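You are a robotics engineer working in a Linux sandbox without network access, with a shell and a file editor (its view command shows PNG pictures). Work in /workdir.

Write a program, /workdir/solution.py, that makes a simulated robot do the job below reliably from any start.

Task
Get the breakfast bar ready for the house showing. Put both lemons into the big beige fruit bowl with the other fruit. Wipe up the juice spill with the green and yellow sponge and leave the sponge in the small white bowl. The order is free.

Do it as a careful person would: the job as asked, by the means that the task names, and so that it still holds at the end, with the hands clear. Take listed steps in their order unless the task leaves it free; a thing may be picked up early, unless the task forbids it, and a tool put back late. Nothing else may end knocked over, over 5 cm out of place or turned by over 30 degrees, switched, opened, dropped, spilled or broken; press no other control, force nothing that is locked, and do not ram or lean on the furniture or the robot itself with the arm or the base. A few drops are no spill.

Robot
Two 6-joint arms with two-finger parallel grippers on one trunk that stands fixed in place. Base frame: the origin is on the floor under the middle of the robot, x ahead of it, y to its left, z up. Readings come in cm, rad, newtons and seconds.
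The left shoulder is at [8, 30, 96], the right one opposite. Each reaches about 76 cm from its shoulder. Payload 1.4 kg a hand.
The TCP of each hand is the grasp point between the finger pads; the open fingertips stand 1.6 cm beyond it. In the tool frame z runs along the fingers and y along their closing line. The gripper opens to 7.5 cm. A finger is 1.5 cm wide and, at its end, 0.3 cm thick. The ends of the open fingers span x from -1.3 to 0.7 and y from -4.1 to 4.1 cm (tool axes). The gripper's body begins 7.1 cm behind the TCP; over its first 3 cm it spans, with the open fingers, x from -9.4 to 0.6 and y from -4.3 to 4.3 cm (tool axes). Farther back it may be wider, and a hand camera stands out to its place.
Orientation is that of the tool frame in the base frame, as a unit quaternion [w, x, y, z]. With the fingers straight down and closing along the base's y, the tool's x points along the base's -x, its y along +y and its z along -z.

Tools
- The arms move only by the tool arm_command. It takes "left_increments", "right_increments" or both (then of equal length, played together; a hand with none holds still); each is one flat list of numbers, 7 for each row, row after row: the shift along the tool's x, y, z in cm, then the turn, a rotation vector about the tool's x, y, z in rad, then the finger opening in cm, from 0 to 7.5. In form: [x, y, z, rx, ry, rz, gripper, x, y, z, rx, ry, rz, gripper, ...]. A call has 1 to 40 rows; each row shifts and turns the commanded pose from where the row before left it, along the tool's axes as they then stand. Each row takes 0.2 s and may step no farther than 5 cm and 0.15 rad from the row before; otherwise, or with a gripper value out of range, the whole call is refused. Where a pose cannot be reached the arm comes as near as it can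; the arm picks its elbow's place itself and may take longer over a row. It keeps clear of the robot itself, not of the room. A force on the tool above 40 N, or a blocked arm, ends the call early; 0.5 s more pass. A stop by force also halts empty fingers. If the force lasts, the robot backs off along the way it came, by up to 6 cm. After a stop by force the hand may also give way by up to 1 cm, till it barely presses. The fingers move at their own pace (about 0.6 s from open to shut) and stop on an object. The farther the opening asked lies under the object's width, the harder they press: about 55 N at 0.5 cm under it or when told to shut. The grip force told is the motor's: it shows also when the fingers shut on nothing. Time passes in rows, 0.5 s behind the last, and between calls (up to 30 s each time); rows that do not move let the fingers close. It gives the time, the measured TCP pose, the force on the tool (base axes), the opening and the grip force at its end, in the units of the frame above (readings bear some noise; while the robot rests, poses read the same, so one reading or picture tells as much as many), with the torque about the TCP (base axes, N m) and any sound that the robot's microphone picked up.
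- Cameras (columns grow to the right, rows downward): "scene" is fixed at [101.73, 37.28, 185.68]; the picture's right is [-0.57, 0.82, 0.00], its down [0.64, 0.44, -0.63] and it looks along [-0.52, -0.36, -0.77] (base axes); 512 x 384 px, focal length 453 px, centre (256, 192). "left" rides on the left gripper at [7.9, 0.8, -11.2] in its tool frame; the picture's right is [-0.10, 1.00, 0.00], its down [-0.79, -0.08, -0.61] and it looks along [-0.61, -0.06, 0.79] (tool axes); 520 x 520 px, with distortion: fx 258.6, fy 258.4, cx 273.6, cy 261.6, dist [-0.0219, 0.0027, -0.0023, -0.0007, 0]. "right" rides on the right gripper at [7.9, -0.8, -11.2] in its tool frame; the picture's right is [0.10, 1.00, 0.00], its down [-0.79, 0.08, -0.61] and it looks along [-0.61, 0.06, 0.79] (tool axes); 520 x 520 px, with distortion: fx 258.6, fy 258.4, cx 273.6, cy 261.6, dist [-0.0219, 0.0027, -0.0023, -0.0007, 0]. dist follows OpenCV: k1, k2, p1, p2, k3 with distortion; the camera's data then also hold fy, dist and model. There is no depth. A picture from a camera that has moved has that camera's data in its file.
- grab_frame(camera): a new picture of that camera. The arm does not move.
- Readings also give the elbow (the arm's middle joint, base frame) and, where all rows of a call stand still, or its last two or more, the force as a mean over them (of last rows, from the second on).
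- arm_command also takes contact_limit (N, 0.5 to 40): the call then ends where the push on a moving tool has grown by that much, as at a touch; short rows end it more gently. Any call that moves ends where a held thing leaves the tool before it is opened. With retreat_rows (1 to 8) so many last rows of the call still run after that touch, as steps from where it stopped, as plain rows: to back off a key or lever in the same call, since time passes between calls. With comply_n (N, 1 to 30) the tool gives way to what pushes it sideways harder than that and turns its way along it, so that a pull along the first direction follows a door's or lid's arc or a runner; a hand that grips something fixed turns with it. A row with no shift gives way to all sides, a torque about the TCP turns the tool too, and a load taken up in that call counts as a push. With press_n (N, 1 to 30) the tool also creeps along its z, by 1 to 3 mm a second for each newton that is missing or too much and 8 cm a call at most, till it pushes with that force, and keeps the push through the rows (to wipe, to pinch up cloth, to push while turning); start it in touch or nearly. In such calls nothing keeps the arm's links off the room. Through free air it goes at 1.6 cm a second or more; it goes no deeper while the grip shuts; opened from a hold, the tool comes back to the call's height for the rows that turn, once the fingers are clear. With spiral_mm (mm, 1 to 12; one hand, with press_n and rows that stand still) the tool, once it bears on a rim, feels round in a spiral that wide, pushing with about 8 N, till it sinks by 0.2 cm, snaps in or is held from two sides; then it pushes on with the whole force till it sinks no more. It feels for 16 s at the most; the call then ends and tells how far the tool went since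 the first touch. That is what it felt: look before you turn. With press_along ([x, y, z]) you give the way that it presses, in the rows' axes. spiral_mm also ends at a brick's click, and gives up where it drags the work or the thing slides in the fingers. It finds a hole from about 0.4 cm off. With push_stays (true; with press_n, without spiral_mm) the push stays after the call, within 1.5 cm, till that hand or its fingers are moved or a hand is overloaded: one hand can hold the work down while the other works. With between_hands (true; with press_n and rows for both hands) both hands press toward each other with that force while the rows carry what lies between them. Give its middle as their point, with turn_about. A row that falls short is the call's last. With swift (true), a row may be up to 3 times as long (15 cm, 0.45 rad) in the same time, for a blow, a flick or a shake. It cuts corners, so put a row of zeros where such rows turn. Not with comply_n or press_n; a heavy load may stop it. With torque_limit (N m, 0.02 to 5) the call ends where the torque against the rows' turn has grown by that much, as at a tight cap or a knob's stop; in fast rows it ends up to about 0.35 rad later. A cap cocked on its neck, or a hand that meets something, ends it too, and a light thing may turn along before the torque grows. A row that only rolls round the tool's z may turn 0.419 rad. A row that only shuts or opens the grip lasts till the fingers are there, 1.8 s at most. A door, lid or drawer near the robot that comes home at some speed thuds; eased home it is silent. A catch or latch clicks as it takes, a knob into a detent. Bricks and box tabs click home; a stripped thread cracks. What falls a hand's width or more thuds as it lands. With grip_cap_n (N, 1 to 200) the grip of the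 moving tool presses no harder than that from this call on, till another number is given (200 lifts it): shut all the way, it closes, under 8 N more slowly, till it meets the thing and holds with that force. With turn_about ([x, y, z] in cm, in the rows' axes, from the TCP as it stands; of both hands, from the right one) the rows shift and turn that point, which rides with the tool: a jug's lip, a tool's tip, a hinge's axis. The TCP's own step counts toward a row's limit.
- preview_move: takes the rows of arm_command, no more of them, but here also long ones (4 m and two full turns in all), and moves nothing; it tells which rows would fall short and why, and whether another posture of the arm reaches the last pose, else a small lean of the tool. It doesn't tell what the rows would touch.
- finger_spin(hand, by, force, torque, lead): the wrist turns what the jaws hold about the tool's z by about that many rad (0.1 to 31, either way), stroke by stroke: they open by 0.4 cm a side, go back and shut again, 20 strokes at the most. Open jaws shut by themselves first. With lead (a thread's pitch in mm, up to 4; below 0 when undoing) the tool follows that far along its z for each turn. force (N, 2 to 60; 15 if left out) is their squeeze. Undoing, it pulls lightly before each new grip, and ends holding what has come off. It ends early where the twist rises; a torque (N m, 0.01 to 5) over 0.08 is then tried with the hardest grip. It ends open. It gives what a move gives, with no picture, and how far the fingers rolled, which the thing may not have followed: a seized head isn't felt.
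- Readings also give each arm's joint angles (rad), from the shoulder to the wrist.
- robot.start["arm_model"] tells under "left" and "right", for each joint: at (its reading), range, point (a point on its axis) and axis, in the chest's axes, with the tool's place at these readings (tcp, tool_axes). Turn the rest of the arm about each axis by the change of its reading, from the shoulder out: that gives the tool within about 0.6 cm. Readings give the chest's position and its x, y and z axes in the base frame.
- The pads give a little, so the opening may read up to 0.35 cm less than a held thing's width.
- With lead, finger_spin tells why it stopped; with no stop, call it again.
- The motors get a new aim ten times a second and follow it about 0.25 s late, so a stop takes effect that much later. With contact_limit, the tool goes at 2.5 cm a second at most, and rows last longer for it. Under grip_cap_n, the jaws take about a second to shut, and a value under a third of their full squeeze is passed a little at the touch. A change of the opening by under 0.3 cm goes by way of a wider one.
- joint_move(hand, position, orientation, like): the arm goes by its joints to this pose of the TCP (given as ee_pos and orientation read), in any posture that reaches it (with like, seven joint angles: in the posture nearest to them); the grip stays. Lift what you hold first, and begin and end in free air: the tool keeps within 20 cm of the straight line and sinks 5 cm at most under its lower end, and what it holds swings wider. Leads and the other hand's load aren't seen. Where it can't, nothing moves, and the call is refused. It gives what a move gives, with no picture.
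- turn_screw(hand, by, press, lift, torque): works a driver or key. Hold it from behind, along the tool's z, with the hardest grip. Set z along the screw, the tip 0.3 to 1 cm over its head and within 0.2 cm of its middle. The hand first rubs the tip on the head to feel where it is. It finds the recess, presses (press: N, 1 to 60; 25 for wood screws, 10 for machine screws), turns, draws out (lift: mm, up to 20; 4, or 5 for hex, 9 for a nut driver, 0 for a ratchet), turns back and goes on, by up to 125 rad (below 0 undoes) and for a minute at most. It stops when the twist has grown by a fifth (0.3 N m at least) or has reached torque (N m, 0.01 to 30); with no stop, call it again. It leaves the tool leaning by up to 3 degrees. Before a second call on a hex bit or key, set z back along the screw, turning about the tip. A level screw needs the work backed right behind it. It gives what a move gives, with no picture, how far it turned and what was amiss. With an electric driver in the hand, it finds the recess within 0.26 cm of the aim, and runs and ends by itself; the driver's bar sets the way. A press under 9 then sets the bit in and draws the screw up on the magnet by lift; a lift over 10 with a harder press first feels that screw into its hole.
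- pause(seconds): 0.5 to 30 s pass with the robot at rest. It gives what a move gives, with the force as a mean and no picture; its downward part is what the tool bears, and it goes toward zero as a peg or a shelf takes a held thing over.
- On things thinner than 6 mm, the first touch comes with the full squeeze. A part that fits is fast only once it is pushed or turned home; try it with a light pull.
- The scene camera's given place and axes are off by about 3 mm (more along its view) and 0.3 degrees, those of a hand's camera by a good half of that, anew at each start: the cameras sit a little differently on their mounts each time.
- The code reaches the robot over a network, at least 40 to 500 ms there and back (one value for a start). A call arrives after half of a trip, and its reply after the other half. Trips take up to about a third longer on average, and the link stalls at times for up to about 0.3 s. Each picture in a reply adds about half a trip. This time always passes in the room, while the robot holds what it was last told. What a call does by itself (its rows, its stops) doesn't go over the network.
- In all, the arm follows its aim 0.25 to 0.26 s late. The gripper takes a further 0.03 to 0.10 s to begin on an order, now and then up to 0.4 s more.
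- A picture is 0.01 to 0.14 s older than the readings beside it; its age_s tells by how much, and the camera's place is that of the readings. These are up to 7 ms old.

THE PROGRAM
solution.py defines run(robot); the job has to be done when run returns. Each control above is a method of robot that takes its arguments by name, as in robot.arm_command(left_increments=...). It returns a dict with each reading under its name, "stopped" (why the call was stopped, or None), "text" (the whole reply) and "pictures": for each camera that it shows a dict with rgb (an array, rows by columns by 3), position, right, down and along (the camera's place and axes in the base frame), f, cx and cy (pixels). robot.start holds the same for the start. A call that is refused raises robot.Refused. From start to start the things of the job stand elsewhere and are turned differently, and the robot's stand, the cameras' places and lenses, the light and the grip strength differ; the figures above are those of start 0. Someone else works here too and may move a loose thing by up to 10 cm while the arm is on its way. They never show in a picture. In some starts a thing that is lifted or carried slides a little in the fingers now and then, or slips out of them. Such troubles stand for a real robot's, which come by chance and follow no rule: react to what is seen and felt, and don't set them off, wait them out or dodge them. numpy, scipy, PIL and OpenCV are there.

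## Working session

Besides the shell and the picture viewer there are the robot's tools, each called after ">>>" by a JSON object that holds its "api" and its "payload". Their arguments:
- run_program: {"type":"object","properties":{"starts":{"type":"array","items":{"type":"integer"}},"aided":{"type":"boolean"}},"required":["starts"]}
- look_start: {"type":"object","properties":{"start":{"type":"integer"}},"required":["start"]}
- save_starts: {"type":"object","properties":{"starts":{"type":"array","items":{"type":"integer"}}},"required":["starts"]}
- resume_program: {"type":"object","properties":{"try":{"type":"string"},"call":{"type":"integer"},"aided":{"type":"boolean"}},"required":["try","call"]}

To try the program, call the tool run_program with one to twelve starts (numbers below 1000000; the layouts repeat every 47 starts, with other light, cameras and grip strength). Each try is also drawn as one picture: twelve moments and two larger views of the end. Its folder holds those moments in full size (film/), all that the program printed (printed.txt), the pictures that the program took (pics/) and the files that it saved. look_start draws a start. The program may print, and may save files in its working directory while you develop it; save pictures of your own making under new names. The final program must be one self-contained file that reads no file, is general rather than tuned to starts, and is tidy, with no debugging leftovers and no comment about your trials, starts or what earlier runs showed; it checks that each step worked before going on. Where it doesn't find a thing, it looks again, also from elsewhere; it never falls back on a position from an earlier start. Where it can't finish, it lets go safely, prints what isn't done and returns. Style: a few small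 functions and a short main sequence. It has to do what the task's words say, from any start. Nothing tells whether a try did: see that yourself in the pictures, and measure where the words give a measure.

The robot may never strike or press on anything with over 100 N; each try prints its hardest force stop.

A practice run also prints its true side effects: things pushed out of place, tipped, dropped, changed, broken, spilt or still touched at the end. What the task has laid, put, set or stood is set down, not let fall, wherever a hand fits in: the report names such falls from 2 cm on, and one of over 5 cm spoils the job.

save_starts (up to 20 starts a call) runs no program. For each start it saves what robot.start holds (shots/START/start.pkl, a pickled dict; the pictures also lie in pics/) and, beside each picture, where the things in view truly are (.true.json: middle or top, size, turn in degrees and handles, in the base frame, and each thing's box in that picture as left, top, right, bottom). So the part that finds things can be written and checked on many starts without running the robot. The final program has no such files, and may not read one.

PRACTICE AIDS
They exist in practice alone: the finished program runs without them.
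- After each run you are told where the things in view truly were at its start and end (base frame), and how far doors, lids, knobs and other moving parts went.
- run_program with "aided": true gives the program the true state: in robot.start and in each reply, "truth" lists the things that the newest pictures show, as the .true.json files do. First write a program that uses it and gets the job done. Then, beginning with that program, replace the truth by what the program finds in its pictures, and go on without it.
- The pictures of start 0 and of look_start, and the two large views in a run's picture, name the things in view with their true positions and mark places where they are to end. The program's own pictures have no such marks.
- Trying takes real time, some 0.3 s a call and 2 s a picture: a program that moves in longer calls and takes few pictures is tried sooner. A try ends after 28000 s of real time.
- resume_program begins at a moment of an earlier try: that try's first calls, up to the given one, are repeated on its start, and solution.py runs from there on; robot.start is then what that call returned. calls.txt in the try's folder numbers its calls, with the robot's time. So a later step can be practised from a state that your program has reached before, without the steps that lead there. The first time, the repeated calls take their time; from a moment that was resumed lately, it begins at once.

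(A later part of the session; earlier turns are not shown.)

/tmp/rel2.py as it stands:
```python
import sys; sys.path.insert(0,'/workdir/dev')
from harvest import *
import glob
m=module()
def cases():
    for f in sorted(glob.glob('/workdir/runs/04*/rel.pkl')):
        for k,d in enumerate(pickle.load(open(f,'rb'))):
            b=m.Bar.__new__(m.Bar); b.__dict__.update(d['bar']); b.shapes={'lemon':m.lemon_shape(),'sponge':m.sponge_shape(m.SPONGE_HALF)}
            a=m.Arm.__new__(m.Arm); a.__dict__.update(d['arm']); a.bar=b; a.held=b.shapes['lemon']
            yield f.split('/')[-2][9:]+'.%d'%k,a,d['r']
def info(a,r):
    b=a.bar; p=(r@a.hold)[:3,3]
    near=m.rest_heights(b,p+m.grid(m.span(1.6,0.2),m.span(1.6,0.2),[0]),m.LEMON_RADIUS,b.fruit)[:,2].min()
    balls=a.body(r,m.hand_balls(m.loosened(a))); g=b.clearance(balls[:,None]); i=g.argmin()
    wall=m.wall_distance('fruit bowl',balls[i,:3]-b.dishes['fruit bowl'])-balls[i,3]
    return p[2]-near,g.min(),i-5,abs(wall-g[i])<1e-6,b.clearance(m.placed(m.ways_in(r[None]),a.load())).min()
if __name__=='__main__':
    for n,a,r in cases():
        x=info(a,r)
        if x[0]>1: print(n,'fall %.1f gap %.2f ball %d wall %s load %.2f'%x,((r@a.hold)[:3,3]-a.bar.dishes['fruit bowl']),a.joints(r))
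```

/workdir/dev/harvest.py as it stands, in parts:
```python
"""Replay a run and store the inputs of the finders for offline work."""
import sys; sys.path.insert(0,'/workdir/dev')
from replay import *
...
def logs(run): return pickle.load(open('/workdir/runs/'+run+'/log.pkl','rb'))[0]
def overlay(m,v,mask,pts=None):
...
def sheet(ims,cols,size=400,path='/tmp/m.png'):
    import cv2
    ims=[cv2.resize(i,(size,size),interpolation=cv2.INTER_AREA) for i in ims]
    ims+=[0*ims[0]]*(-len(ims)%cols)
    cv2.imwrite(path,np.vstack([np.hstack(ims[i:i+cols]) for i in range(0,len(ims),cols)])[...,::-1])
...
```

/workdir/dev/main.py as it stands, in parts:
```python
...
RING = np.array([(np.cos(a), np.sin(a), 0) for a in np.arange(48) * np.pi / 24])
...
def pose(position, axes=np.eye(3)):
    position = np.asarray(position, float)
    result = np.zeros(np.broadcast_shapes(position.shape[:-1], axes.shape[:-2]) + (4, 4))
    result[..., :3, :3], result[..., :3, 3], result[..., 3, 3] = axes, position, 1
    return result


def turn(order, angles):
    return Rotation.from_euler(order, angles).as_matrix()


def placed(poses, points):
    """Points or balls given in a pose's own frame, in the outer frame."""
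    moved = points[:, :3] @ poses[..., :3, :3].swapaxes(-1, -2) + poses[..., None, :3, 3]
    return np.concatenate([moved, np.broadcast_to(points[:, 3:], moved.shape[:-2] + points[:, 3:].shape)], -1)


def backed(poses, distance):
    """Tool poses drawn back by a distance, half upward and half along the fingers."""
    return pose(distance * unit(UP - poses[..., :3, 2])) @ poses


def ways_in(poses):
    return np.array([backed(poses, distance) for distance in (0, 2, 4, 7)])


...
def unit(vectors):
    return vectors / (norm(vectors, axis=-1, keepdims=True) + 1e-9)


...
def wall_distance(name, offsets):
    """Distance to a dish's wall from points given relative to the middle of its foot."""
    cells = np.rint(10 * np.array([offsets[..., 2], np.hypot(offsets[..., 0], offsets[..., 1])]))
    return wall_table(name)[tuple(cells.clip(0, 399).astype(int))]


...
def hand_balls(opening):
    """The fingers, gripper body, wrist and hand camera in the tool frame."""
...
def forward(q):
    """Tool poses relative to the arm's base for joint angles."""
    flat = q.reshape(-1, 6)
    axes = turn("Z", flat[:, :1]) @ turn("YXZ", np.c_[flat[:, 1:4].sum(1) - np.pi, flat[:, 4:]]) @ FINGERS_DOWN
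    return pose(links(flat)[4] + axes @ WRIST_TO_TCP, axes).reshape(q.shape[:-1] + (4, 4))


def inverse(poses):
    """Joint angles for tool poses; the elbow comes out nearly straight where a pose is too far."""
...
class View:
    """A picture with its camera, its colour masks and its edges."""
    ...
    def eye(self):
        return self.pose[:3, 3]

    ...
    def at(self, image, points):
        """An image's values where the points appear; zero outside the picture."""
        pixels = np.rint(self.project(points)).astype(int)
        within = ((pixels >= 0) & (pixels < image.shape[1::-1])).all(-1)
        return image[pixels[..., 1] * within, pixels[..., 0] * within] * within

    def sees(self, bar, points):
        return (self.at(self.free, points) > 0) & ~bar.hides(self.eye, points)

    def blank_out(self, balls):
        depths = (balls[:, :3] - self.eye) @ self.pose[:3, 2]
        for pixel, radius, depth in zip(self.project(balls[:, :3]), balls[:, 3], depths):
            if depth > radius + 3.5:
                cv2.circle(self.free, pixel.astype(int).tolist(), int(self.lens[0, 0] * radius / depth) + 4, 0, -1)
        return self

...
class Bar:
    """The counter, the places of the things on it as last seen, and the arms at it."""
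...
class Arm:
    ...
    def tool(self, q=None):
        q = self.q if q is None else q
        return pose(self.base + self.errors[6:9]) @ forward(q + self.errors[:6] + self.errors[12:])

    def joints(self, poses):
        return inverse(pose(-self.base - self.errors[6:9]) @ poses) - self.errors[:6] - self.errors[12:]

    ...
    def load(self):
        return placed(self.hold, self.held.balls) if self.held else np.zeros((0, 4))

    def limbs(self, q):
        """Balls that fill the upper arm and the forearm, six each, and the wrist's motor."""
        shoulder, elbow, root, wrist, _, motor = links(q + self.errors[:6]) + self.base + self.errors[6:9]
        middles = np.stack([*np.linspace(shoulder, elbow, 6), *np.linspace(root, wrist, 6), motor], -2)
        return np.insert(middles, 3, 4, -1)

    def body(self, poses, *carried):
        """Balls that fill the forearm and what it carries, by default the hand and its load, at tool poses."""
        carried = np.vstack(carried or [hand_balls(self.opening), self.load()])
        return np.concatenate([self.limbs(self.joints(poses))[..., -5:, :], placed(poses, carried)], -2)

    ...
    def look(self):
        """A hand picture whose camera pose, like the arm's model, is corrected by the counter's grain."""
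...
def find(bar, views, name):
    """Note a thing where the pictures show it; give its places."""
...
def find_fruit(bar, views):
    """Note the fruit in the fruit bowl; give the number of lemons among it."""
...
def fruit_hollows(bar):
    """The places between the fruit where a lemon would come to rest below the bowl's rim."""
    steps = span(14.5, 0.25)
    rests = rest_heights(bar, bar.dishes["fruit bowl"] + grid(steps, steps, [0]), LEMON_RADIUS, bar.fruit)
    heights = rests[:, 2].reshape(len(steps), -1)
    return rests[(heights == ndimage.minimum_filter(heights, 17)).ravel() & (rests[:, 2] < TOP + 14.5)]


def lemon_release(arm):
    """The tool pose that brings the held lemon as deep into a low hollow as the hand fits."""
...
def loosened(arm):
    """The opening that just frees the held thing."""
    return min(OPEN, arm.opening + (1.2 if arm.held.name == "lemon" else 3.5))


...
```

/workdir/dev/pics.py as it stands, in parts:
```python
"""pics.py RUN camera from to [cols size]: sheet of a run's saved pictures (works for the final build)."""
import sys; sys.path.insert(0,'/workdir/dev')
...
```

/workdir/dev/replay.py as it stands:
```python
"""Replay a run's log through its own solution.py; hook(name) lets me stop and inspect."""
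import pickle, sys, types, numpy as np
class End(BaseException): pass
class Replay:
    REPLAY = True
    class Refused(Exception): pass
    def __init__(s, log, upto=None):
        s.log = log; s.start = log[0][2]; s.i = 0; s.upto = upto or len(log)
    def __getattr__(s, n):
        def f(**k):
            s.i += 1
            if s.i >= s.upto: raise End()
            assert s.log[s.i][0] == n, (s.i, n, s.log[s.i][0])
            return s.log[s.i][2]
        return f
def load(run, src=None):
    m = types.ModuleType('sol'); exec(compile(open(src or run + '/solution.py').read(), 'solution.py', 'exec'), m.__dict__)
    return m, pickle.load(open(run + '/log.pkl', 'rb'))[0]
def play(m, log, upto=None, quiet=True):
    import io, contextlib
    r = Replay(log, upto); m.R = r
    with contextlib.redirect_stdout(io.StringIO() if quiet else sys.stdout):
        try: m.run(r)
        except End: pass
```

```bash
cd /workdir; sed -i 's#runs/04\*/rel.pkl#runs/0[45]*/rel.pkl#' /tmp/rel2.py; cat > /tmp/rel4.py <<'E'
import sys; sys.path.insert(0,'/tmp')
from rel2 import *
def wallgap(a,r):
    balls=a.body(m.ways_in(r[None]),m.hand_balls(m.loosened(a)))
    g=(m.wall_distance('fruit bowl',balls[...,:3]-a.bar.dishes['fruit bowl'])-balls[...,3]).min((0,1))
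    return g.min(),g.argmin()-5
if __name__=='__main__':
  for n,a,r in cases():
    x=info(a,r)
    print(n.ljust(9),a.bar.dishes['fruit bowl'][:2].round(0),'fall %.1f gap %.2f ball %d wall %s load %.2f'%x,'wallgap %.2f %d'%wallgap(a,r),((r@a.hold)[:3,3]-a.bar.dishes['fruit bowl']).round(1),a.joints(r)[2].round(2),r[:3,2])
E
python /tmp/rel4.py
```

```text
114803.0  [58.  1.] fall 1.1 gap 0.63 ball 1 wall False load 0.05 wallgap 0.70 8 [-10.    7.5  12.5] 1.25 [ 0.51 -0.29 -0.81]
114803.1  [58.  1.] fall 1.1 gap 0.43 ball 1 wall False load -0.36 wallgap 0.56 8 [-12.5  -1.2  11.7] 1.17 [ 0.51 -0.29 -0.81]
154772.0  [67.  1.] fall 1.1 gap 0.50 ball 19 wall True load 0.08 wallgap 0.50 19 [-10.8   6.4  13.7] 1.1 [ 0.78 -0.09 -0.62]
154772.1  [67.  1.] fall 1.6 gap 0.18 ball 17 wall True load 0.04 wallgap 0.18 17 [-12.5  -0.8  13. ] 1.06 [ 0.69 -0.33 -0.64]
193411.0  [66. 12.] fall 1.1 gap 0.23 ball 0 wall False load -0.05 wallgap 0.70 19 [-12.2  -1.8  12.5] 1.05 [ 0.65 -0.2  -0.73]
193411.1  [66. 12.] fall 1.6 gap 0.43 ball 1 wall False load 0.13 wallgap 0.46 19 [-10.8   7.   13.7] 1.07 [ 0.56 -0.43 -0.71]
195335.0  [72.  1.] fall 2.3 gap 0.66 ball 8 wall True load 0.19 wallgap 0.66 8 [-9.2  7.  14. ] 0.79 [ 0.85 -0.1  -0.52]
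195335.1  [72.  1.] fall 2.4 gap 0.11 ball 24 wall True load 0.58 wallgap 0.11 24 [-12.   -0.7  13.3] 0.79 [ 0.77 -0.34 -0.54]
223974.0  [68. -4.] fall 1.1 gap 0.02 ball 8 wall True load 0.15 wallgap 0.02 8 [-10.2   7.   13.2] 0.87 [ 0.67 -0.37 -0.64]
223974.1  [68. -4.] fall 2.2 gap 0.25 ball 24 wall True load 0.40 wallgap 0.25 24 [-12.2  -1.2  13.4] 0.95 [ 0.74 -0.41 -0.54]
276561.0  [56.  1.] fall 1.1 gap 0.82 ball 12 wall False load -0.03 wallgap 1.06 19 [-10.5   7.2  13. ] 1.18 [ 0.62 -0.06 -0.79]
276561.1  [56.  1.] fall 1.6 gap 0.65 ball 8 wall True load -0.23 wallgap 0.65 8 [-12.5  -1.2  12. ] 1.11 [ 0.51 -0.29 -0.81]
31362.0   [56.  1.] fall 1.1 gap 0.83 ball 12 wall False load 0.03 wallgap 1.09 19 [-10.2   7.2  12.6] 1.21 [ 0.61 -0.07 -0.79]
31362.1   [56.  1.] fall 1.1 gap 0.54 ball 1 wall False load -0.41 wallgap 0.60 8 [-12.5  -1.2  11.5] 1.15 [ 0.5  -0.3  -0.81]
413329.0  [67. -4.] fall 2.3 gap 0.32 ball 8 wall True load 0.08 wallgap 0.32 8 [-9.5  7.2 13.7] 1.02 [ 0.83 -0.18 -0.52]
413329.1  [67. -4.] fall 2.2 gap -0.08 ball 24 wall True load 0.27 wallgap -0.08 24 [-12.   -1.2  13.2] 0.9 [ 0.73 -0.41 -0.54]
557566.0  [57. 12.] fall 1.2 gap 0.52 ball 8 wall True load -0.12 wallgap 0.52 8 [-10.    7.3  12.6] 1.48 [ 0.55 -0.2  -0.81]
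557566.1  [57. 12.] fall 0.6 gap 0.33 ball 36 wall False load -0.11 wallgap 0.43 36 [ 0.8 -0.2 10.7] 1.07 [ 0.64 -0.23 -0.73]
734630.0  [65.  2.] fall 1.7 gap 0.57 ball 11 wall False load 0.27 wallgap 0.59 8 [-10.    6.4  13.1] 1.0 [ 0.78 -0.1  -0.62]
734630.1  [65.  2.] fall 1.6 gap -0.07 ball 0 wall False load 0.24 wallgap 0.11 19 [-11.8  -1.8  12.3] 0.87 [ 0.69 -0.33 -0.64]
85285.0   [67. 12.] fall 1.1 gap 0.22 ball 19 wall True load -0.04 wallgap 0.22 19 [-10.2   7.5  12.9] 1.14 [ 0.65 -0.2  -0.73]
85285.1   [67. 12.] fall 1.6 gap 0.38 ball 1 wall False load 0.28 wallgap 0.69 8 [-12.   -1.2  12.4] 1.09 [ 0.65 -0.2  -0.73]
857963.0  [67.  2.] fall 0.7 gap 0.18 ball 6 wall True load -0.13 wallgap 0.18 6 [-10.8   7.   12.4] 0.95 [ 0.7  -0.05 -0.71]
857963.1  [67.  2.] fall 2.2 gap 0.33 ball 0 wall False load 0.47 wallgap 0.40 19 [-12.   -1.2  13. ] 1.05 [ 0.7  -0.32 -0.64]
1436.0    [57.  1.] fall 1.1 gap 0.62 ball 12 wall False load 0.02 wallgap 1.14 19 [-10.2   7.   12.4] 1.26 [ 0.62 -0.06 -0.79]
1436.1    [57.  1.] fall 0.6 gap 0.43 ball 4 wall False load -0.18 wallgap 0.39 36 [ 2.   3.7 11.9] 0.96 [ 0.82  0.09 -0.56]
283249.0  [66. 10.] fall 1.6 gap 0.71 ball 17 wall True load 0.53 wallgap 0.71 17 [-10.2   7.5  13.4] 1.0 [ 0.55 -0.44 -0.71]
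283249.1  [66. 10.] fall 1.1 gap 0.04 ball 12 wall False load -0.02 wallgap 0.07 19 [-11.8  -0.7  11.8] 1.05 [ 0.7   0.03 -0.71]
349837.0  [57. 11.] fall 0.6 gap 0.51 ball 12 wall False load -0.14 wallgap 0.80 6 [-10.2   7.5  12.4] 1.24 [ 0.45 -0.17 -0.88]
349837.1  [57. 11.] fall 1.1 gap 0.69 ball 12 wall False load -0.23 wallgap 0.91 11 [-12.8  -1.2  12.2] 1.23 [ 0.45 -0.17 -0.88]
413329.0  [67. -4.] fall 1.6 gap 0.18 ball 2 wall False load 0.24 wallgap 0.19 17 [-12.8  -1.8  12.8] 0.85 [ 0.41 -0.78 -0.47]
413329.1  [67. -4.] fall 2.2 gap 0.40 ball 6 wall True load 0.47 wallgap 0.40 6 [-9.5  7.5 14. ] 1.03 [ 0.83 -0.18 -0.52]
42984.0   [57.  2.] fall 1.1 gap 0.51 ball 12 wall False load -0.11 wallgap 0.87 19 [-10.2   7.2  12.6] 1.26 [ 0.62 -0.06 -0.79]
42984.1   [57.  2.] fall 1.2 gap 0.27 ball 12 wall False load -0.12 wallgap 0.34 8 [-12.   -0.2  11.8] 1.12 [ 0.62 -0.06 -0.79]
466992.0  [67.  1.] fall 1.7 gap 0.31 ball 0 wall False load -0.02 wallgap 0.45 17 [-12.2  -1.5  13.1] 0.88 [ 0.69 -0.33 -0.64]
466992.1  [67.  1.] fall 1.6 gap 0.38 ball 11 wall False load 0.44 wallgap 0.47 19 [-10.5   6.4  13.5] 1.01 [ 0.78 -0.1  -0.62]
135088.0  [58. 21.] fall 0.6 gap 0.56 ball 36 wall True load -0.08 wallgap 0.56 36 [ 0.3  0.8 10.5] 1.01 [ 0.6   0.15 -0.79]
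135088.1  [58. 21.] fall 0.9 gap 0.41 ball 19 wall True load -0.07 wallgap 0.41 19 [-12.8  -0.4  12.7] 1.36 [ 0.47  0.07 -0.88]
146836.0  [57.  1.] fall 0.6 gap 0.76 ball 1 wall False load -0.05 wallgap 1.03 6 [-10.5   7.2  12.1] 1.18 [ 0.53 -0.11 -0.84]
146836.1  [57.  1.] fall 0.8 gap 0.41 ball 12 wall False load -0.27 wallgap 0.42 19 [-12.2  -1.   11.4] 1.16 [ 0.58 -0.14 -0.8 ]
154772.0  [67.  1.] fall 0.9 gap 0.62 ball 19 wall True load -0.07 wallgap 0.62 19 [-10.5   7.2  13.4] 0.96 [ 0.69 -0.22 -0.69]
154772.1  [67.  1.] fall 1.4 gap 0.16 ball 8 wall True load -0.27 wallgap 0.16 8 [-12.8  -1.4  12.7] 0.92 [ 0.64 -0.32 -0.69]
167144.0  [57. 11.] fall 0.6 gap 0.62 ball 12 wall False load -0.08 wallgap 0.69 8 [-10.3   7.3  11.7] 1.28 [ 0.45 -0.17 -0.88]
167144.1  [57. 11.] fall 0.8 gap 0.31 ball 1 wall False load -0.18 wallgap 0.83 8 [-12.3  -1.4  11.7] 1.25 [ 0.42 -0.23 -0.88]
195335.0  [72.  1.] fall 1.7 gap 0.16 ball 19 wall True load -0.06 wallgap 0.16 19 [-9.7  7.6 13.4] 0.92 [ 0.83 -0.17 -0.53]
195335.1  [72.  1.] fall 2.4 gap -0.15 ball 0 wall False load 0.83 wallgap -0.14 19 [-11.4  -0.8  13.2] 0.76 [ 0.77 -0.34 -0.54]
32.0      [67.  6.] fall 0.9 gap 0.49 ball 12 wall False load -0.09 wallgap 0.52 8 [-10.2   6.7  12.1] 0.97 [ 0.69 -0.09 -0.72]
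32.1      [67.  6.] fall 1.3 gap 0.21 ball 1 wall False load 0.04 wallgap 0.36 19 [-12.   -2.   12.2] 0.92 [ 0.68 -0.21 -0.71]
33.0      [68.  2.] fall 0.8 gap 0.42 ball 6 wall True load -0.04 wallgap 0.42 6 [-10.7   6.6  13.8] 0.98 [ 0.74 -0.22 -0.64]
33.1      [68.  2.] fall 1.1 gap 0.18 ball 1 wall False load -0.36 wallgap 0.27 24 [-13.   -1.6  13. ] 0.87 [ 0.61 -0.47 -0.65]
34.0      [68.  6.] fall 0.9 gap 0.52 ball 1 wall False load -0.06 wallgap 0.54 6 [-10.5   7.4  13.4] 1.05 [ 0.64 -0.24 -0.73]
34.1      [68.  6.] fall 1.1 gap -0.02 ball 12 wall False load -0.05 wallgap 0.11 8 [-12.2  -1.5  12.3] 1.04 [ 0.69 -0.16 -0.71]
```

```bash
cd /workdir; diff dev/main.py dev/old/main_044.py && echo same; cat > /tmp/rel5.py <<'E'
import sys; sys.path.insert(0,'/tmp')
from rel4 import *
import time
rng=np.random.default_rng(int(sys.argv[1]))
calls=[]; r0=m.roomiest
def ro(*a,**k): calls.append(1); return r0(*a,**k)
m.roomiest=ro
for n,a,r in cases():
    if n not in sys.argv[2:]: continue
    b=a.bar; foot=b.dishes['fruit bowl'].copy(); fruit=b.fruit.copy(); hold=a.hold.copy(); print(n,hold[:3,3],a.opening)
    for k in range(8):
        b.fruit=fruit+rng.normal(0,0.3,fruit.shape)*[1,1,1,0]; a.hold=m.pose(rng.normal(0,0.5,3)*[1,0,1])@hold
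        s=rng.normal(0,0.4,3)*[1,1,0]; b.dishes['fruit bowl']=foot+s; calls.clear(); t=time.time()
        try:
            r=m.lemon_release(a); print('  ',s[:2],a.hold[:3,3],'fall %.1f gap %.2f ball %d wall %s load %.2f'%info(a,r),'wallgap %.2f %d'%wallgap(a,r),((r@a.hold)[:3,3]-foot).round(1),'%.1fs'%(time.time()-t))
        except m.Trouble as e: print('  ',s[:2],a.hold[:3,3],'NO ROOM',len(calls),(m.fruit_hollows(b)-foot).round(1).tolist()[:3])
E
python /tmp/rel5.py 1 33.1 195335.1 > /tmp/o1 & python /tmp/rel5.py 2 33.1 34.1 223974.1 > /tmp/o2; wait; cat /tmp/o1 /tmp/o2
```

```text
same
195335.1 [-0.31 -0.   -0.13] 5.28
   [ 0.04 -0.49] [-0.57  0.   -0.05] fall 1.6 gap -0.20 ball 24 wall True load 0.26 wallgap -0.20 24 [-12.3  -1.8  13.2] 2.7s
   [ 0.08 -0.65] [-0.36  0.    0.26] fall 1.4 gap 0.20 ball 4 wall True load -0.05 wallgap 0.20 4 [-5.1 12.4 15.8] 2.9s
   [0.25 1.02] [ 0.45  0.   -1.36] fall 1.4 gap -0.14 ball 8 wall False load -0.19 wallgap -0.14 19 [-12.1  -2.   12.3] 2.2s
   [0.27 0.79] [-0.62  0.    0.22] fall 1.9 gap -0.10 ball 19 wall True load 0.54 wallgap -0.10 19 [-11.4  -1.   13.1] 2.1s
   [ 0.75 -0.39] [-0.64  0.   -0.76] fall 1.9 gap -0.18 ball 23 wall True load 0.06 wallgap -0.18 23 [-11.5  -2.1  13.6] 1.7s
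   [ 0.13 -0.14] [-1.08  0.   -0.31] fall 1.3 gap -0.12 ball 15 wall False load -0.14 wallgap -0.08 19 [-5.6 12.6 15.4] 2.6s
   [0.4  0.06] [-1.    0.   -0.57] fall 3.0 gap 0.02 ball 19 wall True load 0.75 wallgap 0.02 19 [-11.   -1.2  13.8] 1.6s
   [-0.53  0.25] [0.26 0.   0.11] fall 1.5 gap -0.04 ball 24 wall True load -0.02 wallgap -0.04 24 [-12.   -1.7  12.2] 2.1s
195335.1 [-0.61 -0.   -0.37] 5.04
   [-0.48  0.21] [-0.88  0.   -1.05] fall 2.1 gap -0.19 ball 23 wall True load -0.22 wallgap -0.19 23 [-11.7  -1.6  12.2] 2.0s
   [-0.29  0.36] [-1.2   0.    0.06] fall 1.6 gap 0.06 ball 19 wall True load 0.17 wallgap 0.06 19 [-5.5 12.9 15.4] 3.4s
   [0.54 0.71] [-0.51  0.   -0.34] fall 2.2 gap -0.08 ball 24 wall True load 0.32 wallgap -0.08 24 [-11.7  -1.3  13.1] 1.7s
   [ 0.87 -0.55] [-0.49  0.   -1.05] NO ROOM 1 [[-11.4, -1.1, 11.1], [-3.4, -11.6, 10.4], [0.1, -0.6, 10.2]]
   [ 0.3  -0.03] [-0.6   0.   -0.85] fall 1.9 gap -0.20 ball 19 wall True load 0.34 wallgap -0.20 19 [-11.6  -1.3  13.4] 1.6s
   [ 0.34 -0.37] [-0.13  0.   -0.72] fall 1.8 gap -0.18 ball 0 wall False load -0.39 wallgap -0.15 23 [-11.1  -1.9  12.2] 2.3s
   [1.09 0.74] [-1.03  0.   -0.53] fall 2.1 gap -0.09 ball 23 wall True load 0.71 wallgap -0.09 23 [-10.8  -2.   13.9] 1.8s
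   [-0.03 -0.86] [0.3  0.   0.21] fall 1.0 gap 0.48 ball 4 wall True load 0.08 wallgap 0.48 4 [-5.7 11.6 15.3] 1.9s
33.1 [-0.33  0.   -0.28] 5.22
   [0.67 0.62] [-1.49  0.   -0.83] fall 1.7 gap -0.10 ball 8 wall False load -0.21 wallgap -0.07 24 [-11.3  -1.4  13.6] 2.2s
   [ 0.13 -0.25] [-0.93  0.    0.32] fall 1.1 gap 0.11 ball 8 wall True load -0.05 wallgap 0.11 8 [-12.9  -1.5  13.5] 2.2s
   [-0.28 -0.47] [-0.31  0.    0.61] fall 1.1 gap 0.14 ball 8 wall True load -0.09 wallgap 0.14 8 [-13.   -1.8  13.1] 1.9s
   [-0.38 -0.11] [-0.07  0.   -0.16] fall 1.2 gap 0.10 ball 0 wall False load -0.18 wallgap 0.11 17 [-13.2  -1.7  12.8] 2.9s
   [ 0.55 -0.54] [-0.21  0.   -0.08] fall 0.7 gap -0.11 ball 11 wall False load -0.02 wallgap -0.10 19 [-12.   -0.3  13. ] 2.5s
   [-0.18  0.41] [-1.03  0.   -0.21] fall 1.3 gap -0.20 ball 1 wall False load 0.04 wallgap -0.18 17 [-12.7  -0.5  12.8] 3.7s
   [-0.25  0.34] [-0.58  0.    0.  ] fall 1.0 gap -0.08 ball 17 wall True load -0.14 wallgap -0.08 17 [-13.   -0.7  13. ] 2.1s
   [-0.45  0.68] [-0.35  0.   -1.57] fall 1.3 gap -0.02 ball 1 wall False load -0.45 wallgap 0.22 19 [-13.3  -1.6  12.5] 2.5s
223974.1 [-0.21  0.   -0.11] 5.15
   [-0.17  0.1 ] [-0.29  0.   -0.67] fall 1.4 gap -0.00 ball 0 wall False load -0.23 wallgap 0.08 19 [-12.7  -1.9  12.5] 3.0s
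   [-0.28  0.36] [-0.03  0.   -0.24] fall 1.3 gap -0.12 ball 24 wall True load -0.09 wallgap -0.12 24 [-12.6  -1.7  12.3] 3.1s
   [0.29 0.32] [-0.58  0.   -0.19] fall 1.3 gap -0.04 ball 0 wall False load -0.25 wallgap 0.00 24 [-12.2  -1.7  12.9] 2.5s
   [-0.1 -0.1] [-0.31  0.    0.27] fall 1.5 gap -0.02 ball 24 wall True load 0.03 wallgap -0.02 24 [-12.3  -1.7  12.6] 1.9s
   [-0.79 -0.13] [ 0.45  0.   -0.97] fall 1.4 gap 0.08 ball 0 wall False load -0.23 wallgap 0.13 19 [-13.   -2.   12.1] 2.2s
   [ 0.3  -0.06] [-0.83  0.   -0.27] fall 1.6 gap -0.10 ball 17 wall True load -0.02 wallgap -0.10 17 [-12.5  -1.8  13.3] 2.0s
   [ 1.05 -0.16] [-0.68  0.    0.05] fall 1.4 gap 0.04 ball 17 wall True load 0.13 wallgap 0.04 17 [-11.7  -1.7  13.7] 2.5s
   [ 0.31 -0.03] [-0.42  0.   -0.37] fall 1.0 gap -0.10 ball 24 wall True load -0.23 wallgap -0.10 24 [-12.5  -1.8  12.7] 2.5s
33.1 [-0.33  0.   -0.28] 5.22
   [0.05 0.5 ] [-0.11  0.   -0.31] fall 1.3 gap -0.02 ball 4 wall False load -0.32 wallgap 0.07 8 [-12.7  -0.7  12.9] 3.5s
   [-0.14  0.54] [-0.28  0.   -0.7 ] fall 1.2 gap 0.04 ball 1 wall False load -0.28 wallgap 0.13 24 [-12.9  -1.8  12.9] 2.3s
   [-0.08 -0.22] [-0.97  0.    0.08] fall 1.4 gap 0.00 ball 0 wall False load -0.04 wallgap 0.06 17 [-12.8  -1.5  13.4] 2.2s
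   [-0.15 -0.35] [-1.54  0.   -0.19] fall 1.7 gap -0.16 ball 1 wall False load -0.06 wallgap -0.09 17 [-12.3  -1.1  13.4] 2.9s
   [ 0.01 -0.32] [ 0.05  0.   -0.59] fall 1.4 gap 0.08 ball 0 wall False load -0.10 wallgap 0.13 17 [-12.5  -1.3  13.2] 2.5s
   [ 0.09 -0.22] [-0.42  0.   -0.03] fall 1.1 gap 0.08 ball 0 wall False load -0.01 wallgap 0.20 8 [-12.7  -1.   13.3] 2.0s
   [-0.49  0.35] [ 0.57  0.   -0.36] fall 1.4 gap 0.34 ball 0 wall False load -0.36 wallgap 0.49 19 [-13.3  -0.6  12.7] 2.0s
   [ 0.46 -0.59] [ 0.6   0.   -0.22] fall 1.1 gap 0.37 ball 0 wall False load -0.13 wallgap 0.40 17 [-12.1  -0.6  13. ] 2.0s
34.1 [-0.39 -0.   -0.32] 5.21
   [0.43 0.5 ] [-0.7   0.   -0.65] fall 1.0 gap 0.24 ball 1 wall False load -0.43 wallgap 0.28 11 [-12.2  -2.8  12.3] 3.2s
   [ 0.22 -0.26] [-0.6   0.    0.57] fall 0.6 gap 0.20 ball 1 wall False load -0.10 wallgap 0.22 17 [-12.   -1.8  12.1] 2.4s
   [-0.85  0.13] [-1.11  0.   -0.01] fall 0.7 gap -0.02 ball 1 wall False load -0.01 wallgap -0.01 24 [-12.6  -1.4  11.3] 3.8s
   [0.56 0.14] [-0.67  0.   -0.04] fall 1.1 gap 0.11 ball 1 wall False load -0.23 wallgap 0.13 17 [-12.   -1.4  12.4] 2.6s
   [1.01 0.7 ] [-0.31  0.   -0.96] fall 0.8 gap 0.36 ball 6 wall True load 0.32 wallgap 0.36 6 [-6.6 11.4 14.9] 2.4s
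   [ 0.24 -0.24] [-0.54  0.    0.35] fall 1.1 gap 0.45 ball 17 wall True load 0.08 wallgap 0.45 17 [-12.   -1.4  12.3] 1.5s
   [-0.57  0.66] [0.23 0.   0.18] fall 0.9 gap 0.31 ball 12 wall False load -0.05 wallgap 0.42 19 [-12.6  -1.3  11.9] 2.5s
   [-0.36  0.28] [-0.63  0.   -0.2 ] fall 0.6 gap -0.11 ball 1 wall False load -0.09 wallgap -0.09 24 [-12.1  -1.9  11.1] 3.5s
```

```bash
cd /workdir; cat runs/044_start33/pics/022_left.json | tr -d '\n ' | cut -c1-600; echo; cat > dev/rebuild.py <<'E'
"""Rebuild the left arm's calibrated views of a final-build run from its saved pictures."""
import sys; sys.path.insert(0,'/workdir/dev')
from harvest import *
import json,glob,cv2,os
def rebuild(m,run,like,upto,sets):
    start=dict(logs(like)[0][2]); P='/workdir/runs/%s/pics/'%run
    def pic(n,c):
        d=json.load(open(P+'%03d_%s.json'%(n,c))); d['rgb']=np.ascontiguousarray(cv2.imread(P+'%03d_%s.png'%(n,c))[...,::-1])
        return {**start['pictures'][c],**d}
    class R: pass
    r=R(); r.start={**start,'pictures':{**start['pictures'],'scene':pic(0,'scene')}}
    b=m.Bar(r); a=b.arm=b.arms[1]
    mount=np.linalg.inv(m.pose(a.base)@m.forward(a.q))@m.View(start['pictures']['left']).pose
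    m.find(b,[b.scene],'fruit bowl'); a.read=lambda x:None; r.pause=lambda **k:None; V={}; b.floor=m.TOP
    for f in sorted(glob.glob(P+'*_left.png'))[1:]:
        n=int(os.path.basename(f)[:3])
        if n>upto: break
        p=pic(n,'left'); a.q=m.inverse(m.pose(-a.base)@m.View(p).pose@np.linalg.inv(mount))
        r.grab_frame=lambda **k:{'pictures':{'left':p}}
        V[n]=a.look(); V[n].call=n; V[n].tool=a.tool()
        for s in sets:
            if s[-2]==n:
                sv=m.View(pic(s[-1],'scene')); sv.call=s[-1]; sv.blank_out(a.limbs(a.q)).blank_out(a.body(a.tool()))
                yield b,a,[V[k] for k in s[:-1]]+[sv]
E
cat > /tmp/t33.py <<'E'
import sys; sys.path.insert(0,'/workdir/dev'); sys.path.insert(0,'/tmp')
from rebuild import *
from rel4 import *
m.note=lambda *a: print(*[np.round(x,2) if isinstance(x,(float,np.ndarray)) else x for x in a]) if a[0] in('dish','hollows','plan') else None
for b,a,vs in rebuild(m,'044_start33','050_start33',160,[(35,39,40),(106,109,110),(140,143,144),(147,151,152)]):
    a.held=b.shapes['lemon']; a.hold=m.pose([-0.33,0,-0.28],m.turn('Y',0.5)); a.opening=5.22
    if vs[0].call>130:
        for v in vs[:2]: v.blank_out(m.placed(v.tool,a.load()+[0,0,0,0.4]))
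    m.find(b,vs,'fruit bowl'); print('lemons',m.find_fruit(b,vs)); print((b.fruit[:,:3]-b.dishes['fruit bowl']).round(1).tolist())
    try:
        r=m.lemon_release(a); print('fall %.1f gap %.2f ball %d wall %s load %.2f'%info(a,r))
    except m.Trouble as e: print(e)
    pickle.dump([dict(r=np.eye(4),arm={k:v for k,v in a.__dict__.items() if k not in('robot','bar','held','read')},bar={k:v for k,v in b.__dict__.items() if k not in('robot','arms','arm','scene','shapes')})],open('/tmp/s33_%d.pkl'%vs[0].call,'wb'))
    a.held=None; a.opening=7.5
E
python /tmp/t33.py
```

```text
{"position":[40.22,44.63,119.4],"right":[0.6564,0.6169,0.4343],"down":[0.0903,-0.6358,0.7665],"along":[0.749,-0.464,-0.4731],"f":258.6,"cx":273.6,"cy":261.6,"fy":258.4,"dist":[-0.0219,0.0027,-0.0023,-0.0007,0],"model":"radial","age_s":0.042}

dish fruit bowl [68.4  2.  92.5] 0.78 1
dish fruit bowl [67.6  3.2 92.5] 0.82 3
lemons 0
[[-8.8, 3.2, 8.4], [4.8, 6.0, 7.7], [-9.2, -6.0, 9.9], [-5.6, 9.6, 10.0], [0.0, -7.6, 7.6], [3.6, -1.2, 5.1], [-4.8, -2.0, 5.6], [-2.0, 4.8, 5.6]]
hollows [[-11.0, 7.2, 13.0], [-12.8, -0.8, 11.9], [1.0, 11.0, 9.5], [-0.5, 0.2, 10.1], [-4.8, -11.0, 10.7], [9.5, 0.5, 7.5], [6.5, -6.8, 7.4], [6.8, -6.5, 7.4]]
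plan 3.42 4.73 [ 57.43   9.31 106.19] y [0.22 0.96 0.16] z [ 0.78 -0.08 -0.62] gap 0.36
plan 3.5 4.34 [ 57.72   9.29 106.19] y [0.28 0.95 0.11] z [ 0.76 -0.15 -0.63] gap 0.47
fall 1.1 gap 0.47 ball 6 wall True load 0.04
dish fruit bowl [68.   3.  92.5] 0.8 3
lemons 1
[[-8.8, -6.0, 10.1], [5.2, 5.6, 7.6], [0.4, -7.6, 7.6], [-8.4, 3.2, 8.0], [4.0, -1.2, 5.1], [-4.4, -2.0, 5.4], [-5.2, 9.6, 9.7], [-1.2, 4.8, 4.7], [-12.0, -0.8, 12.9], [-10.8, 7.6, 12.3]]
hollows [[1.2, 10.8, 9.0], [-0.2, 0.8, 9.8], [-4.5, -11.0, 10.6], [9.8, 0.5, 7.8], [7.0, -6.5, 7.6]]
there is no room in the fruit bowl
dish fruit bowl [68.   2.8 92.5] 0.87 3
lemons 1
[[-8.8, -6.0, 9.4], [-4.8, -2.0, 5.6], [-8.4, 3.2, 8.7], [5.2, 6.0, 7.1], [0.8, -7.6, 7.6], [3.6, -1.2, 5.1], [-4.4, 9.6, 9.2], [-1.2, 5.2, 5.6], [-12.0, -0.8, 12.9], [-10.8, 7.6, 12.3]]
hollows [[2.0, 11.2, 9.9], [-0.5, 0.2, 10.0], [-4.2, -10.8, 10.4], [9.5, 0.5, 7.5], [7.2, -6.2, 7.6]]
there is no room in the fruit bowl
dish fruit bowl [67.4  2.2 92.5] 0.87 3
lemons 1
[[-8.8, -6.0, 9.4], [-4.8, -2.0, 5.6], [-8.4, 3.2, 8.7], [5.6, 6.0, 7.2], [0.8, -7.6, 7.6], [3.6, -1.2, 5.1], [-4.4, 9.6, 9.2], [-1.6, 4.8, 5.5], [-12.0, -0.8, 12.9], [-10.8, 7.6, 12.3]]
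hollows [[2.0, 11.0, 9.5], [-0.5, 0.2, 10.1], [-4.2, -10.8, 10.4], [9.5, 0.5, 7.5], [7.2, -6.2, 7.6]]
there is no room in the fruit bowl
```

```bash
cd /workdir; cat > /tmp/t33b.py <<'E'
import sys; sys.path.insert(0,'/workdir/dev'); sys.path.insert(0,'/tmp')
from rebuild import *
from rel4 import *
m.note=lambda *a: print(*[np.round(x,2) if isinstance(x,(float,np.ndarray)) else x for x in a]) if a[0] in('ball',) else None
ims=[]
for b,a,vs in rebuild(m,'044_start33','050_start33',145,[(106,109,110),(140,143,144)]):
    a.held=b.shapes['lemon']; a.hold=m.pose([-0.33,0,-0.28],m.turn('Y',0.5))
    if vs[0].call>130:
        for v in vs[:2]: v.blank_out(m.placed(v.tool,a.load()+[0,0,0,0.4]))
    m.find_fruit(b,vs); a.held=None
    p=b.dishes['fruit bowl']+[-12,-0.8,12.9]
    print([(v.sees(b,p[None]),v.at(v.masks['fruit'],p[None])) for v in vs])
    for v in vs:
        s=m.unit(p-v.eye); u=m.unit(np.cross(s,m.UP)); ims.append(overlay(m,v,'fruit',np.vstack([p,p+3.65*(m.RING[:,:1]*u+m.RING[:,1:2]*np.cross(s,u))])))
sheet(ims,3,520)
E
python /tmp/t33b.py
```

```text
ball lemon [ 57.6    9.6  104.81] 0.5
ball fruit [ 59.6   -4.   102.55] 0.56
ball fruit [ 73.6    7.6  100.14] 0.49
ball fruit [ 68.8   -5.6  100.11] 0.39
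ball fruit [ 60.     5.2  100.49] 0.39
ball fruit [72.4  0.8 97.6] 0.36
ball fruit [64.   0.  97.9] 0.32
ball fruit [ 63.2   11.6  102.24] 0.26
ball fruit [67.2   6.8  97.25] 0.18
ball fruit [ 56.4    1.2  105.35] 0.15
[(array([ True]), array([ True])), (array([ True]), array([ True])), (array([ True]), array([ True]))]
ball lemon [ 57.6    9.6  104.81] 0.54
ball fruit [ 59.6   -4.   101.85] 0.46
ball fruit [63.6  0.  98.1] 0.45
ball fruit [ 60.     5.2  101.19] 0.36
ball fruit [73.6  8.  99.6] 0.33
ball fruit [ 69.2   -5.6  100.14] 0.31
ball fruit [72.   0.8 97.6] 0.27
ball fruit [ 64.    11.6  101.72] 0.24
ball fruit [67.2   7.2  98.14] 0.15
[(array([ True]), array([ True])), (array([ True]), array([ True])), (array([ True]), array([ True]))]
```

View /tmp/m.png

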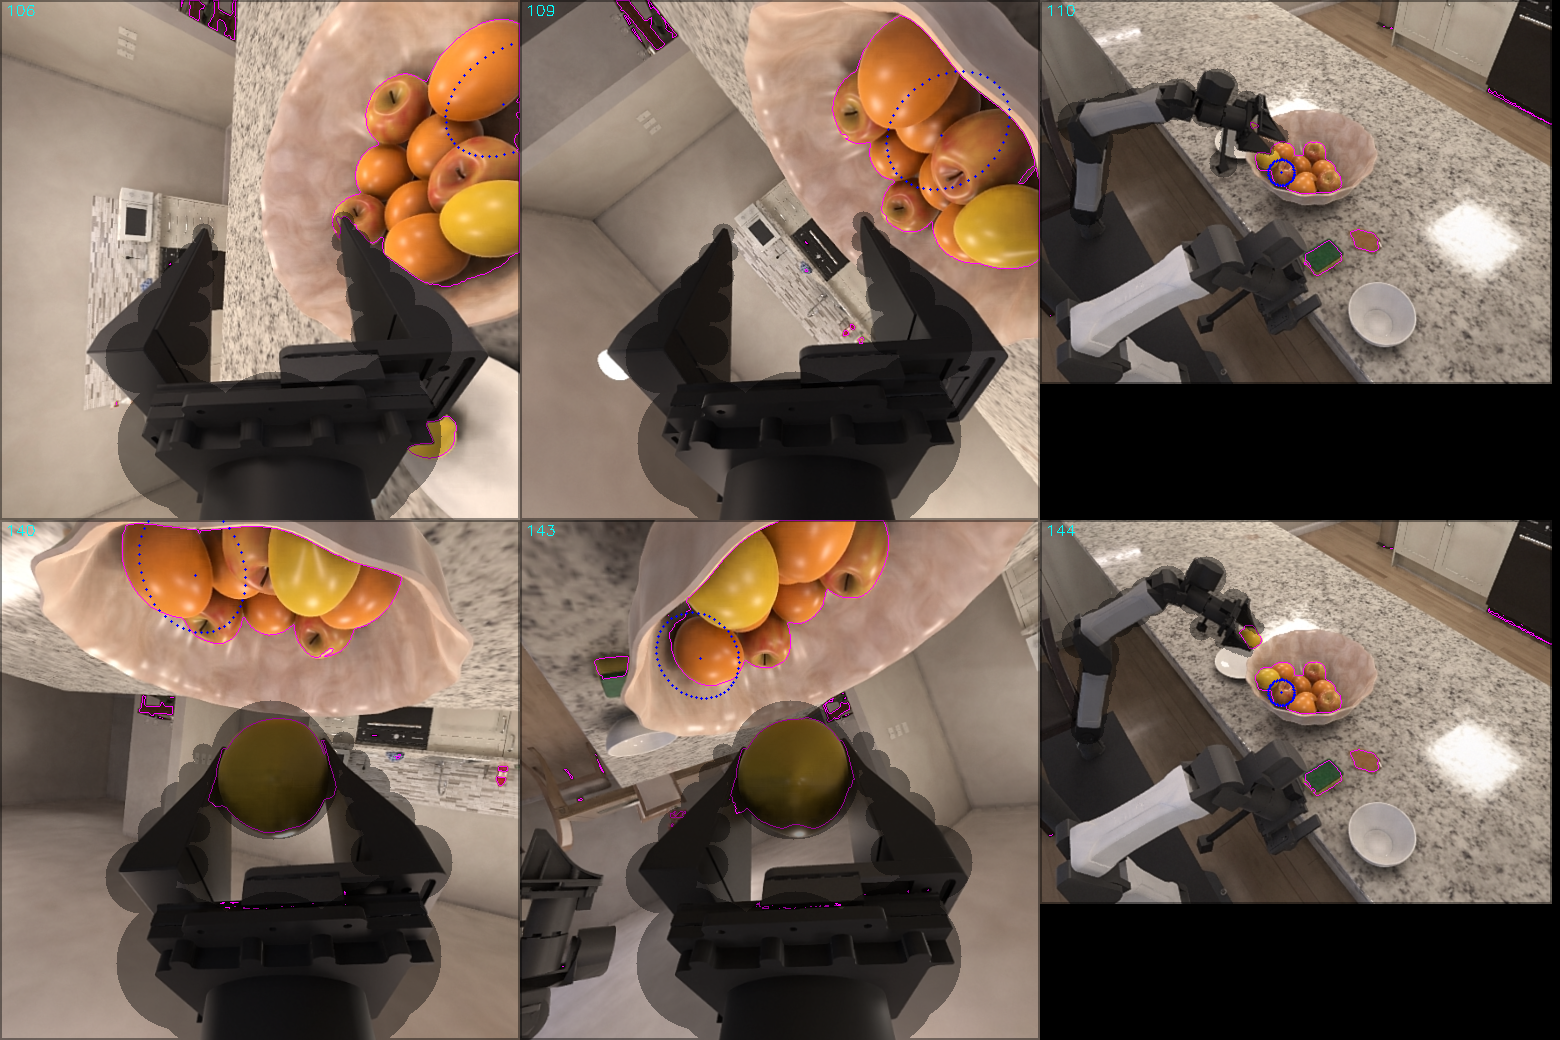

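```bash
cd /workdir; ls runs/044_start32/pics | grep png | tr '\n' ' ' | cut -c1-1000; echo; sed -n 95,146p runs/044_start32/calls.txt | tr '\n' ';'
```

```text
000_left.png 000_right.png 000_scene.png 006_scene.png 009_right.png 013_right.png 017_right.png 022_left.png 026_left.png 030_left.png 031_scene.png 035_left.png 039_left.png 040_scene.png 044_left.png 048_left.png 052_left.png 053_scene.png 057_left.png 058_scene.png 062_left.png 075_left.png 076_scene.png 079_left.png 080_scene.png 085_left.png 086_scene.png 089_left.png 090_scene.png 093_left.png 094_scene.png 108_left.png 111_left.png 112_scene.png 115_left.png 119_left.png 122_left.png 123_scene.png 126_left.png 127_scene.png 130_left.png 140_left.png 141_scene.png 144_left.png 145_scene.png 148_left.png 149_scene.png 154_left.png 155_scene.png 160_left.png 161_scene.png 175_left.png 179_left.png 180_scene.png 183_left.png 186_left.png 187_scene.png 191_right.png 195_right.png 196_scene.png 199_right.png 203_right.png 204_scene.png 207_right.png 210_right.png 211_scene.png 214_right.png 215_scene.png 219_right.png 231_right.png 232_scene.png 237_right.png 238_scene.png 245_right.

95 143.3 s grab_frame;96 148.1 s arm_command;97 149.2 s pause;98 149.3 s grab_frame;99 154.3 s arm_command;100 155.5 s pause;101 155.6 s grab_frame;102 160.9 s arm_command;103 162.0 s pause;104 162.1 s grab_frame;105 162.9 s grab_frame;106 167.7 s arm_command;107 168.8 s pause;108 168.9 s grab_frame;109 169.1 s grab_frame;110 170.8 s arm_command;111 171.9 s pause;112 171.9 s grab_frame;113 173.6 s arm_command;114 175.2 s arm_command;115 176.8 s pause;116 179.0 s arm_command;117 180.1 s arm_command;118 188.6 s arm_command;119 189.6 s pause;120 189.7 s grab_frame;121 190.7 s grab_frame;122 191.8 s arm_command;123 192.9 s pause;124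 192.9 s grab_frame;125 193.7 s grab_frame;126 194.9 s arm_command;127 196.0 s pause;128 196.1 s grab_frame;129 196.8 s grab_frame;130 198.0 s arm_command;131 198.8 s arm_command;132 199.6 s arm_command;133 200.7 s pause;134 200.8 s grab_frame;135 201.4 s grab_frame;136 202.7 s arm_command;137 203.6 s arm_command;138 204.3 s arm_command;139 205.4 s pause;140 205.5 s grab_frame;141 206.2 s grab_frame;142 208.2 s arm_command;143 209.2 s arm_command;144 210.2 s arm_command;145 211.2 s arm_command;146 212.8 s pause;
```

```bash
cd /workdir; cat > /tmp/t32.py <<'E'
import sys; sys.path.insert(0,'/workdir/dev'); sys.path.insert(0,'/tmp')
from rebuild import *
from rel4 import *
m.note=lambda *a: print(*[np.round(x,2) if isinstance(x,(float,np.ndarray)) else x for x in a]) if a[0] in('dish','hollows','plan','ball','fit') else None
ims=[]
for b,a,vs in rebuild(m,'044_start32','050_start32',161,[(35,39,40),(108,111,112),(140,141),(144,145),(154,155),(160,161)]):
    a.held=b.shapes['lemon']; a.hold=m.pose([-0.33,0,-0.28],m.turn('Y',0.5)); a.opening=5.22
    if len(vs)==3:
        print('lemons',m.find_fruit(b,vs)); r=m.lemon_release(a); print('fall %.1f gap %.2f ball %d wall %s load %.2f'%info(a,r))
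    else:
        t=a.tool(); print(vs[0].call,t[:3,3],'y',t[:3,1],'z',t[:3,2],m.backed(t,-2.5)[:3,3],a.errors[:6],a.errors[6:9],(t-m.pose(a.base)@m.forward(a.q))[:3,3])
        ims.append(overlay(m,vs[0],'lemon',np.vstack([b.fruit[:,:3],b.dishes['fruit bowl']+18.2*m.RING+15.7*m.UP])))
    a.held=None; a.opening=7.5
for d in(0,1.5,2.5,3.5):
    B=m.placed(m.backed(t,-d),m.hand_balls(6.44))[:22]; print(d,m.backed(t,-d)[:3,3],(m.wall_distance('fruit bowl',B[:,:3]-b.dishes['fruit bowl'])-B[:,3]).round(1))
sheet(ims,4,400)
E
python /tmp/t32.py; head -c 700 runs/045_start32/printed.txt
```

```text
dish fruit bowl [67.   5.8 92.5] 0.99 1
ball fruit [ 59.   -1.  102.3] 0.6
ball fruit [ 63.   14.2 101.5] 0.42
ball fruit [ 59.4   8.2 100.3] 0.4
ball fruit [72.6  10.6  99.98] 0.4
ball fruit [68.2  -2.6  99.99] 0.37
ball fruit [71.    3.8  97.67] 0.25
ball fruit [66.2  9.4 97.6] 0.25
ball fruit [63.4   3.   97.76] 0.22
lemons 0
hollows [[-10.0, 7.5, 11.5], [-12.0, -1.5, 10.8], [2.2, 10.5, 8.9], [0.0, -0.5, 10.2], [-3.5, -11.5, 10.8], [9.8, -0.2, 7.9], [7.8, -6.5, 8.1]]
plan 1.79 4.66 [ 56.99  12.59 104.15] y [0.53 0.83 0.17] z [ 0.63 -0.25 -0.73] gap 0.02
plan 1.15 3.46 [ 56.98  12.87 104.15] y [0.48 0.87 0.12] z [ 0.63 -0.25 -0.73] gap 0.2
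fall 0.7 gap 0.20 ball 1 wall False load -0.27
ball lemon [ 56.6   12.6  104.83] 0.46
ball fruit [ 59.4  -1.  101.9] 0.54
ball fruit [68.2  -2.6  99.99] 0.49
ball fruit [73.   10.6  99.48] 0.46
ball fruit [ 63.    14.6  101.87] 0.45
ball fruit [66.2  9.8 97.6] 0.39
ball fruit [71.    3.8  97.67] 0.36
ball fruit [ 59.4   8.2 100.3] 0.31
ball fruit [63.8  3.  97.6] 0.22
lemons 1
hollows [[-11.8, -1.8, 10.7], [-7.0, 12.0, 14.2], [2.5, 10.2, 8.6], [0.2, 0.0, 10.2], [-3.2, -11.8, 11.0], [9.8, -0.5, 7.9], [7.8, -6.5, 8.1]]
plan 4.25 7.97 [ 55.23   3.97 104.38] y [ 0.21  0.96 -0.19] z [ 0.71 -0.28 -0.64] gap -0.11
plan 3.11 5.6 [ 54.9    3.67 104.09] y [ 0.1   0.98 -0.19] z [ 0.68 -0.21 -0.71] gap 0.14
fall 1.3 gap 0.14 ball 1 wall False load -0.23
140 [ 52.1    5.1  110.85] y [ 0.19  0.95 -0.26] z [ 0.65 -0.32 -0.69] [ 52.98   4.66 108.55] [-0.01 -0.    0.   -0.02  0.   -0.01] [-0.28 -0.31 -0.12] [-0.15 -0.82  0.21]
144 [ 52.11   4.59 109.93] y [ 0.2   0.94 -0.28] z [ 0.61 -0.35 -0.71] [ 52.94   4.12 107.62] [-0.01 -0.    0.   -0.02  0.   -0.01] [-0.28 -0.31 -0.12] [-0.14 -0.82  0.19]
154 [ 53.57   4.06 107.17] y [ 0.19  0.94 -0.29] z [ 0.62 -0.35 -0.7 ] [ 54.42   3.59 104.86] [-0.01 -0.    0.   -0.02  0.   -0.01] [-0.28 -0.31 -0.12] [-0.15 -0.83  0.2 ]
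160 [ 54.04   3.8  106.25] y [ 0.2   0.94 -0.29] z [ 0.63 -0.35 -0.69] [ 54.9    3.32 103.95] [-0.01 -0.    0.   -0.02  0.   -0.01] [-0.28 -0.31 -0.12] [-0.15 -0.84  0.2 ]
0 [ 54.04   3.8  106.25] [3.2 4.4 2.8 4.2 2.4 4.2 1.7 4.1 0.9 4.  7.3 1.9 3.1 1.7 3.  1.4 3.4 1.5 3.9 2.3 5.  8.5]
1.5 [ 54.55   3.51 104.87] [3.  4.1 2.8 4.1 2.2 4.1 1.6 4.  0.8 3.7 6.8 1.6 2.7 1.5 2.8 1.1 3.1 0.8 3.3 1.1 4.  7.5]
2.5 [ 54.9    3.32 103.95] [2.6 3.8 2.5 3.9 2.2 4.1 1.6 4.  0.8 3.7 6.6 1.4 2.5 1.3 2.7 1.  2.9 0.6 3.1 0.4 3.5 7. ]
3.5 [ 55.24   3.13 103.03] [2.5 3.6 2.3 3.7 2.  4.  1.5 3.9 0.7 3.6 6.5 1.1 2.2 1.1 2.5 0.8 2.8 0.5 2.9 0.1 3.1 6.6]
{'left_ee_pos': [54.98, 4.47, 103.62], 'left_ft_force': [-3.4, 2.4, 0.1], 'left_wrist_torque': [0.21, 0.18, -0.01], 'left_opening': 5.24, 'left_grasp_force': 28.4, 'left_joint angles': [0.44, 0.597, 0.0, 0.983, 0.789, 1.532, 0.382], 'left_elbow': [21.2, 22.8, 117.81], "left joints allow a turn about the tool's z of": [2.443, -1.571]}
[{'name': 'fruit bowl', 'centre': [67.0, 6.0, 100.5], 'size': [37.2, 36.3, 16.1], 'yaw': 90.0, 'tilt': 0, 'foot_top_z': [92.5, 108.6]}]
```

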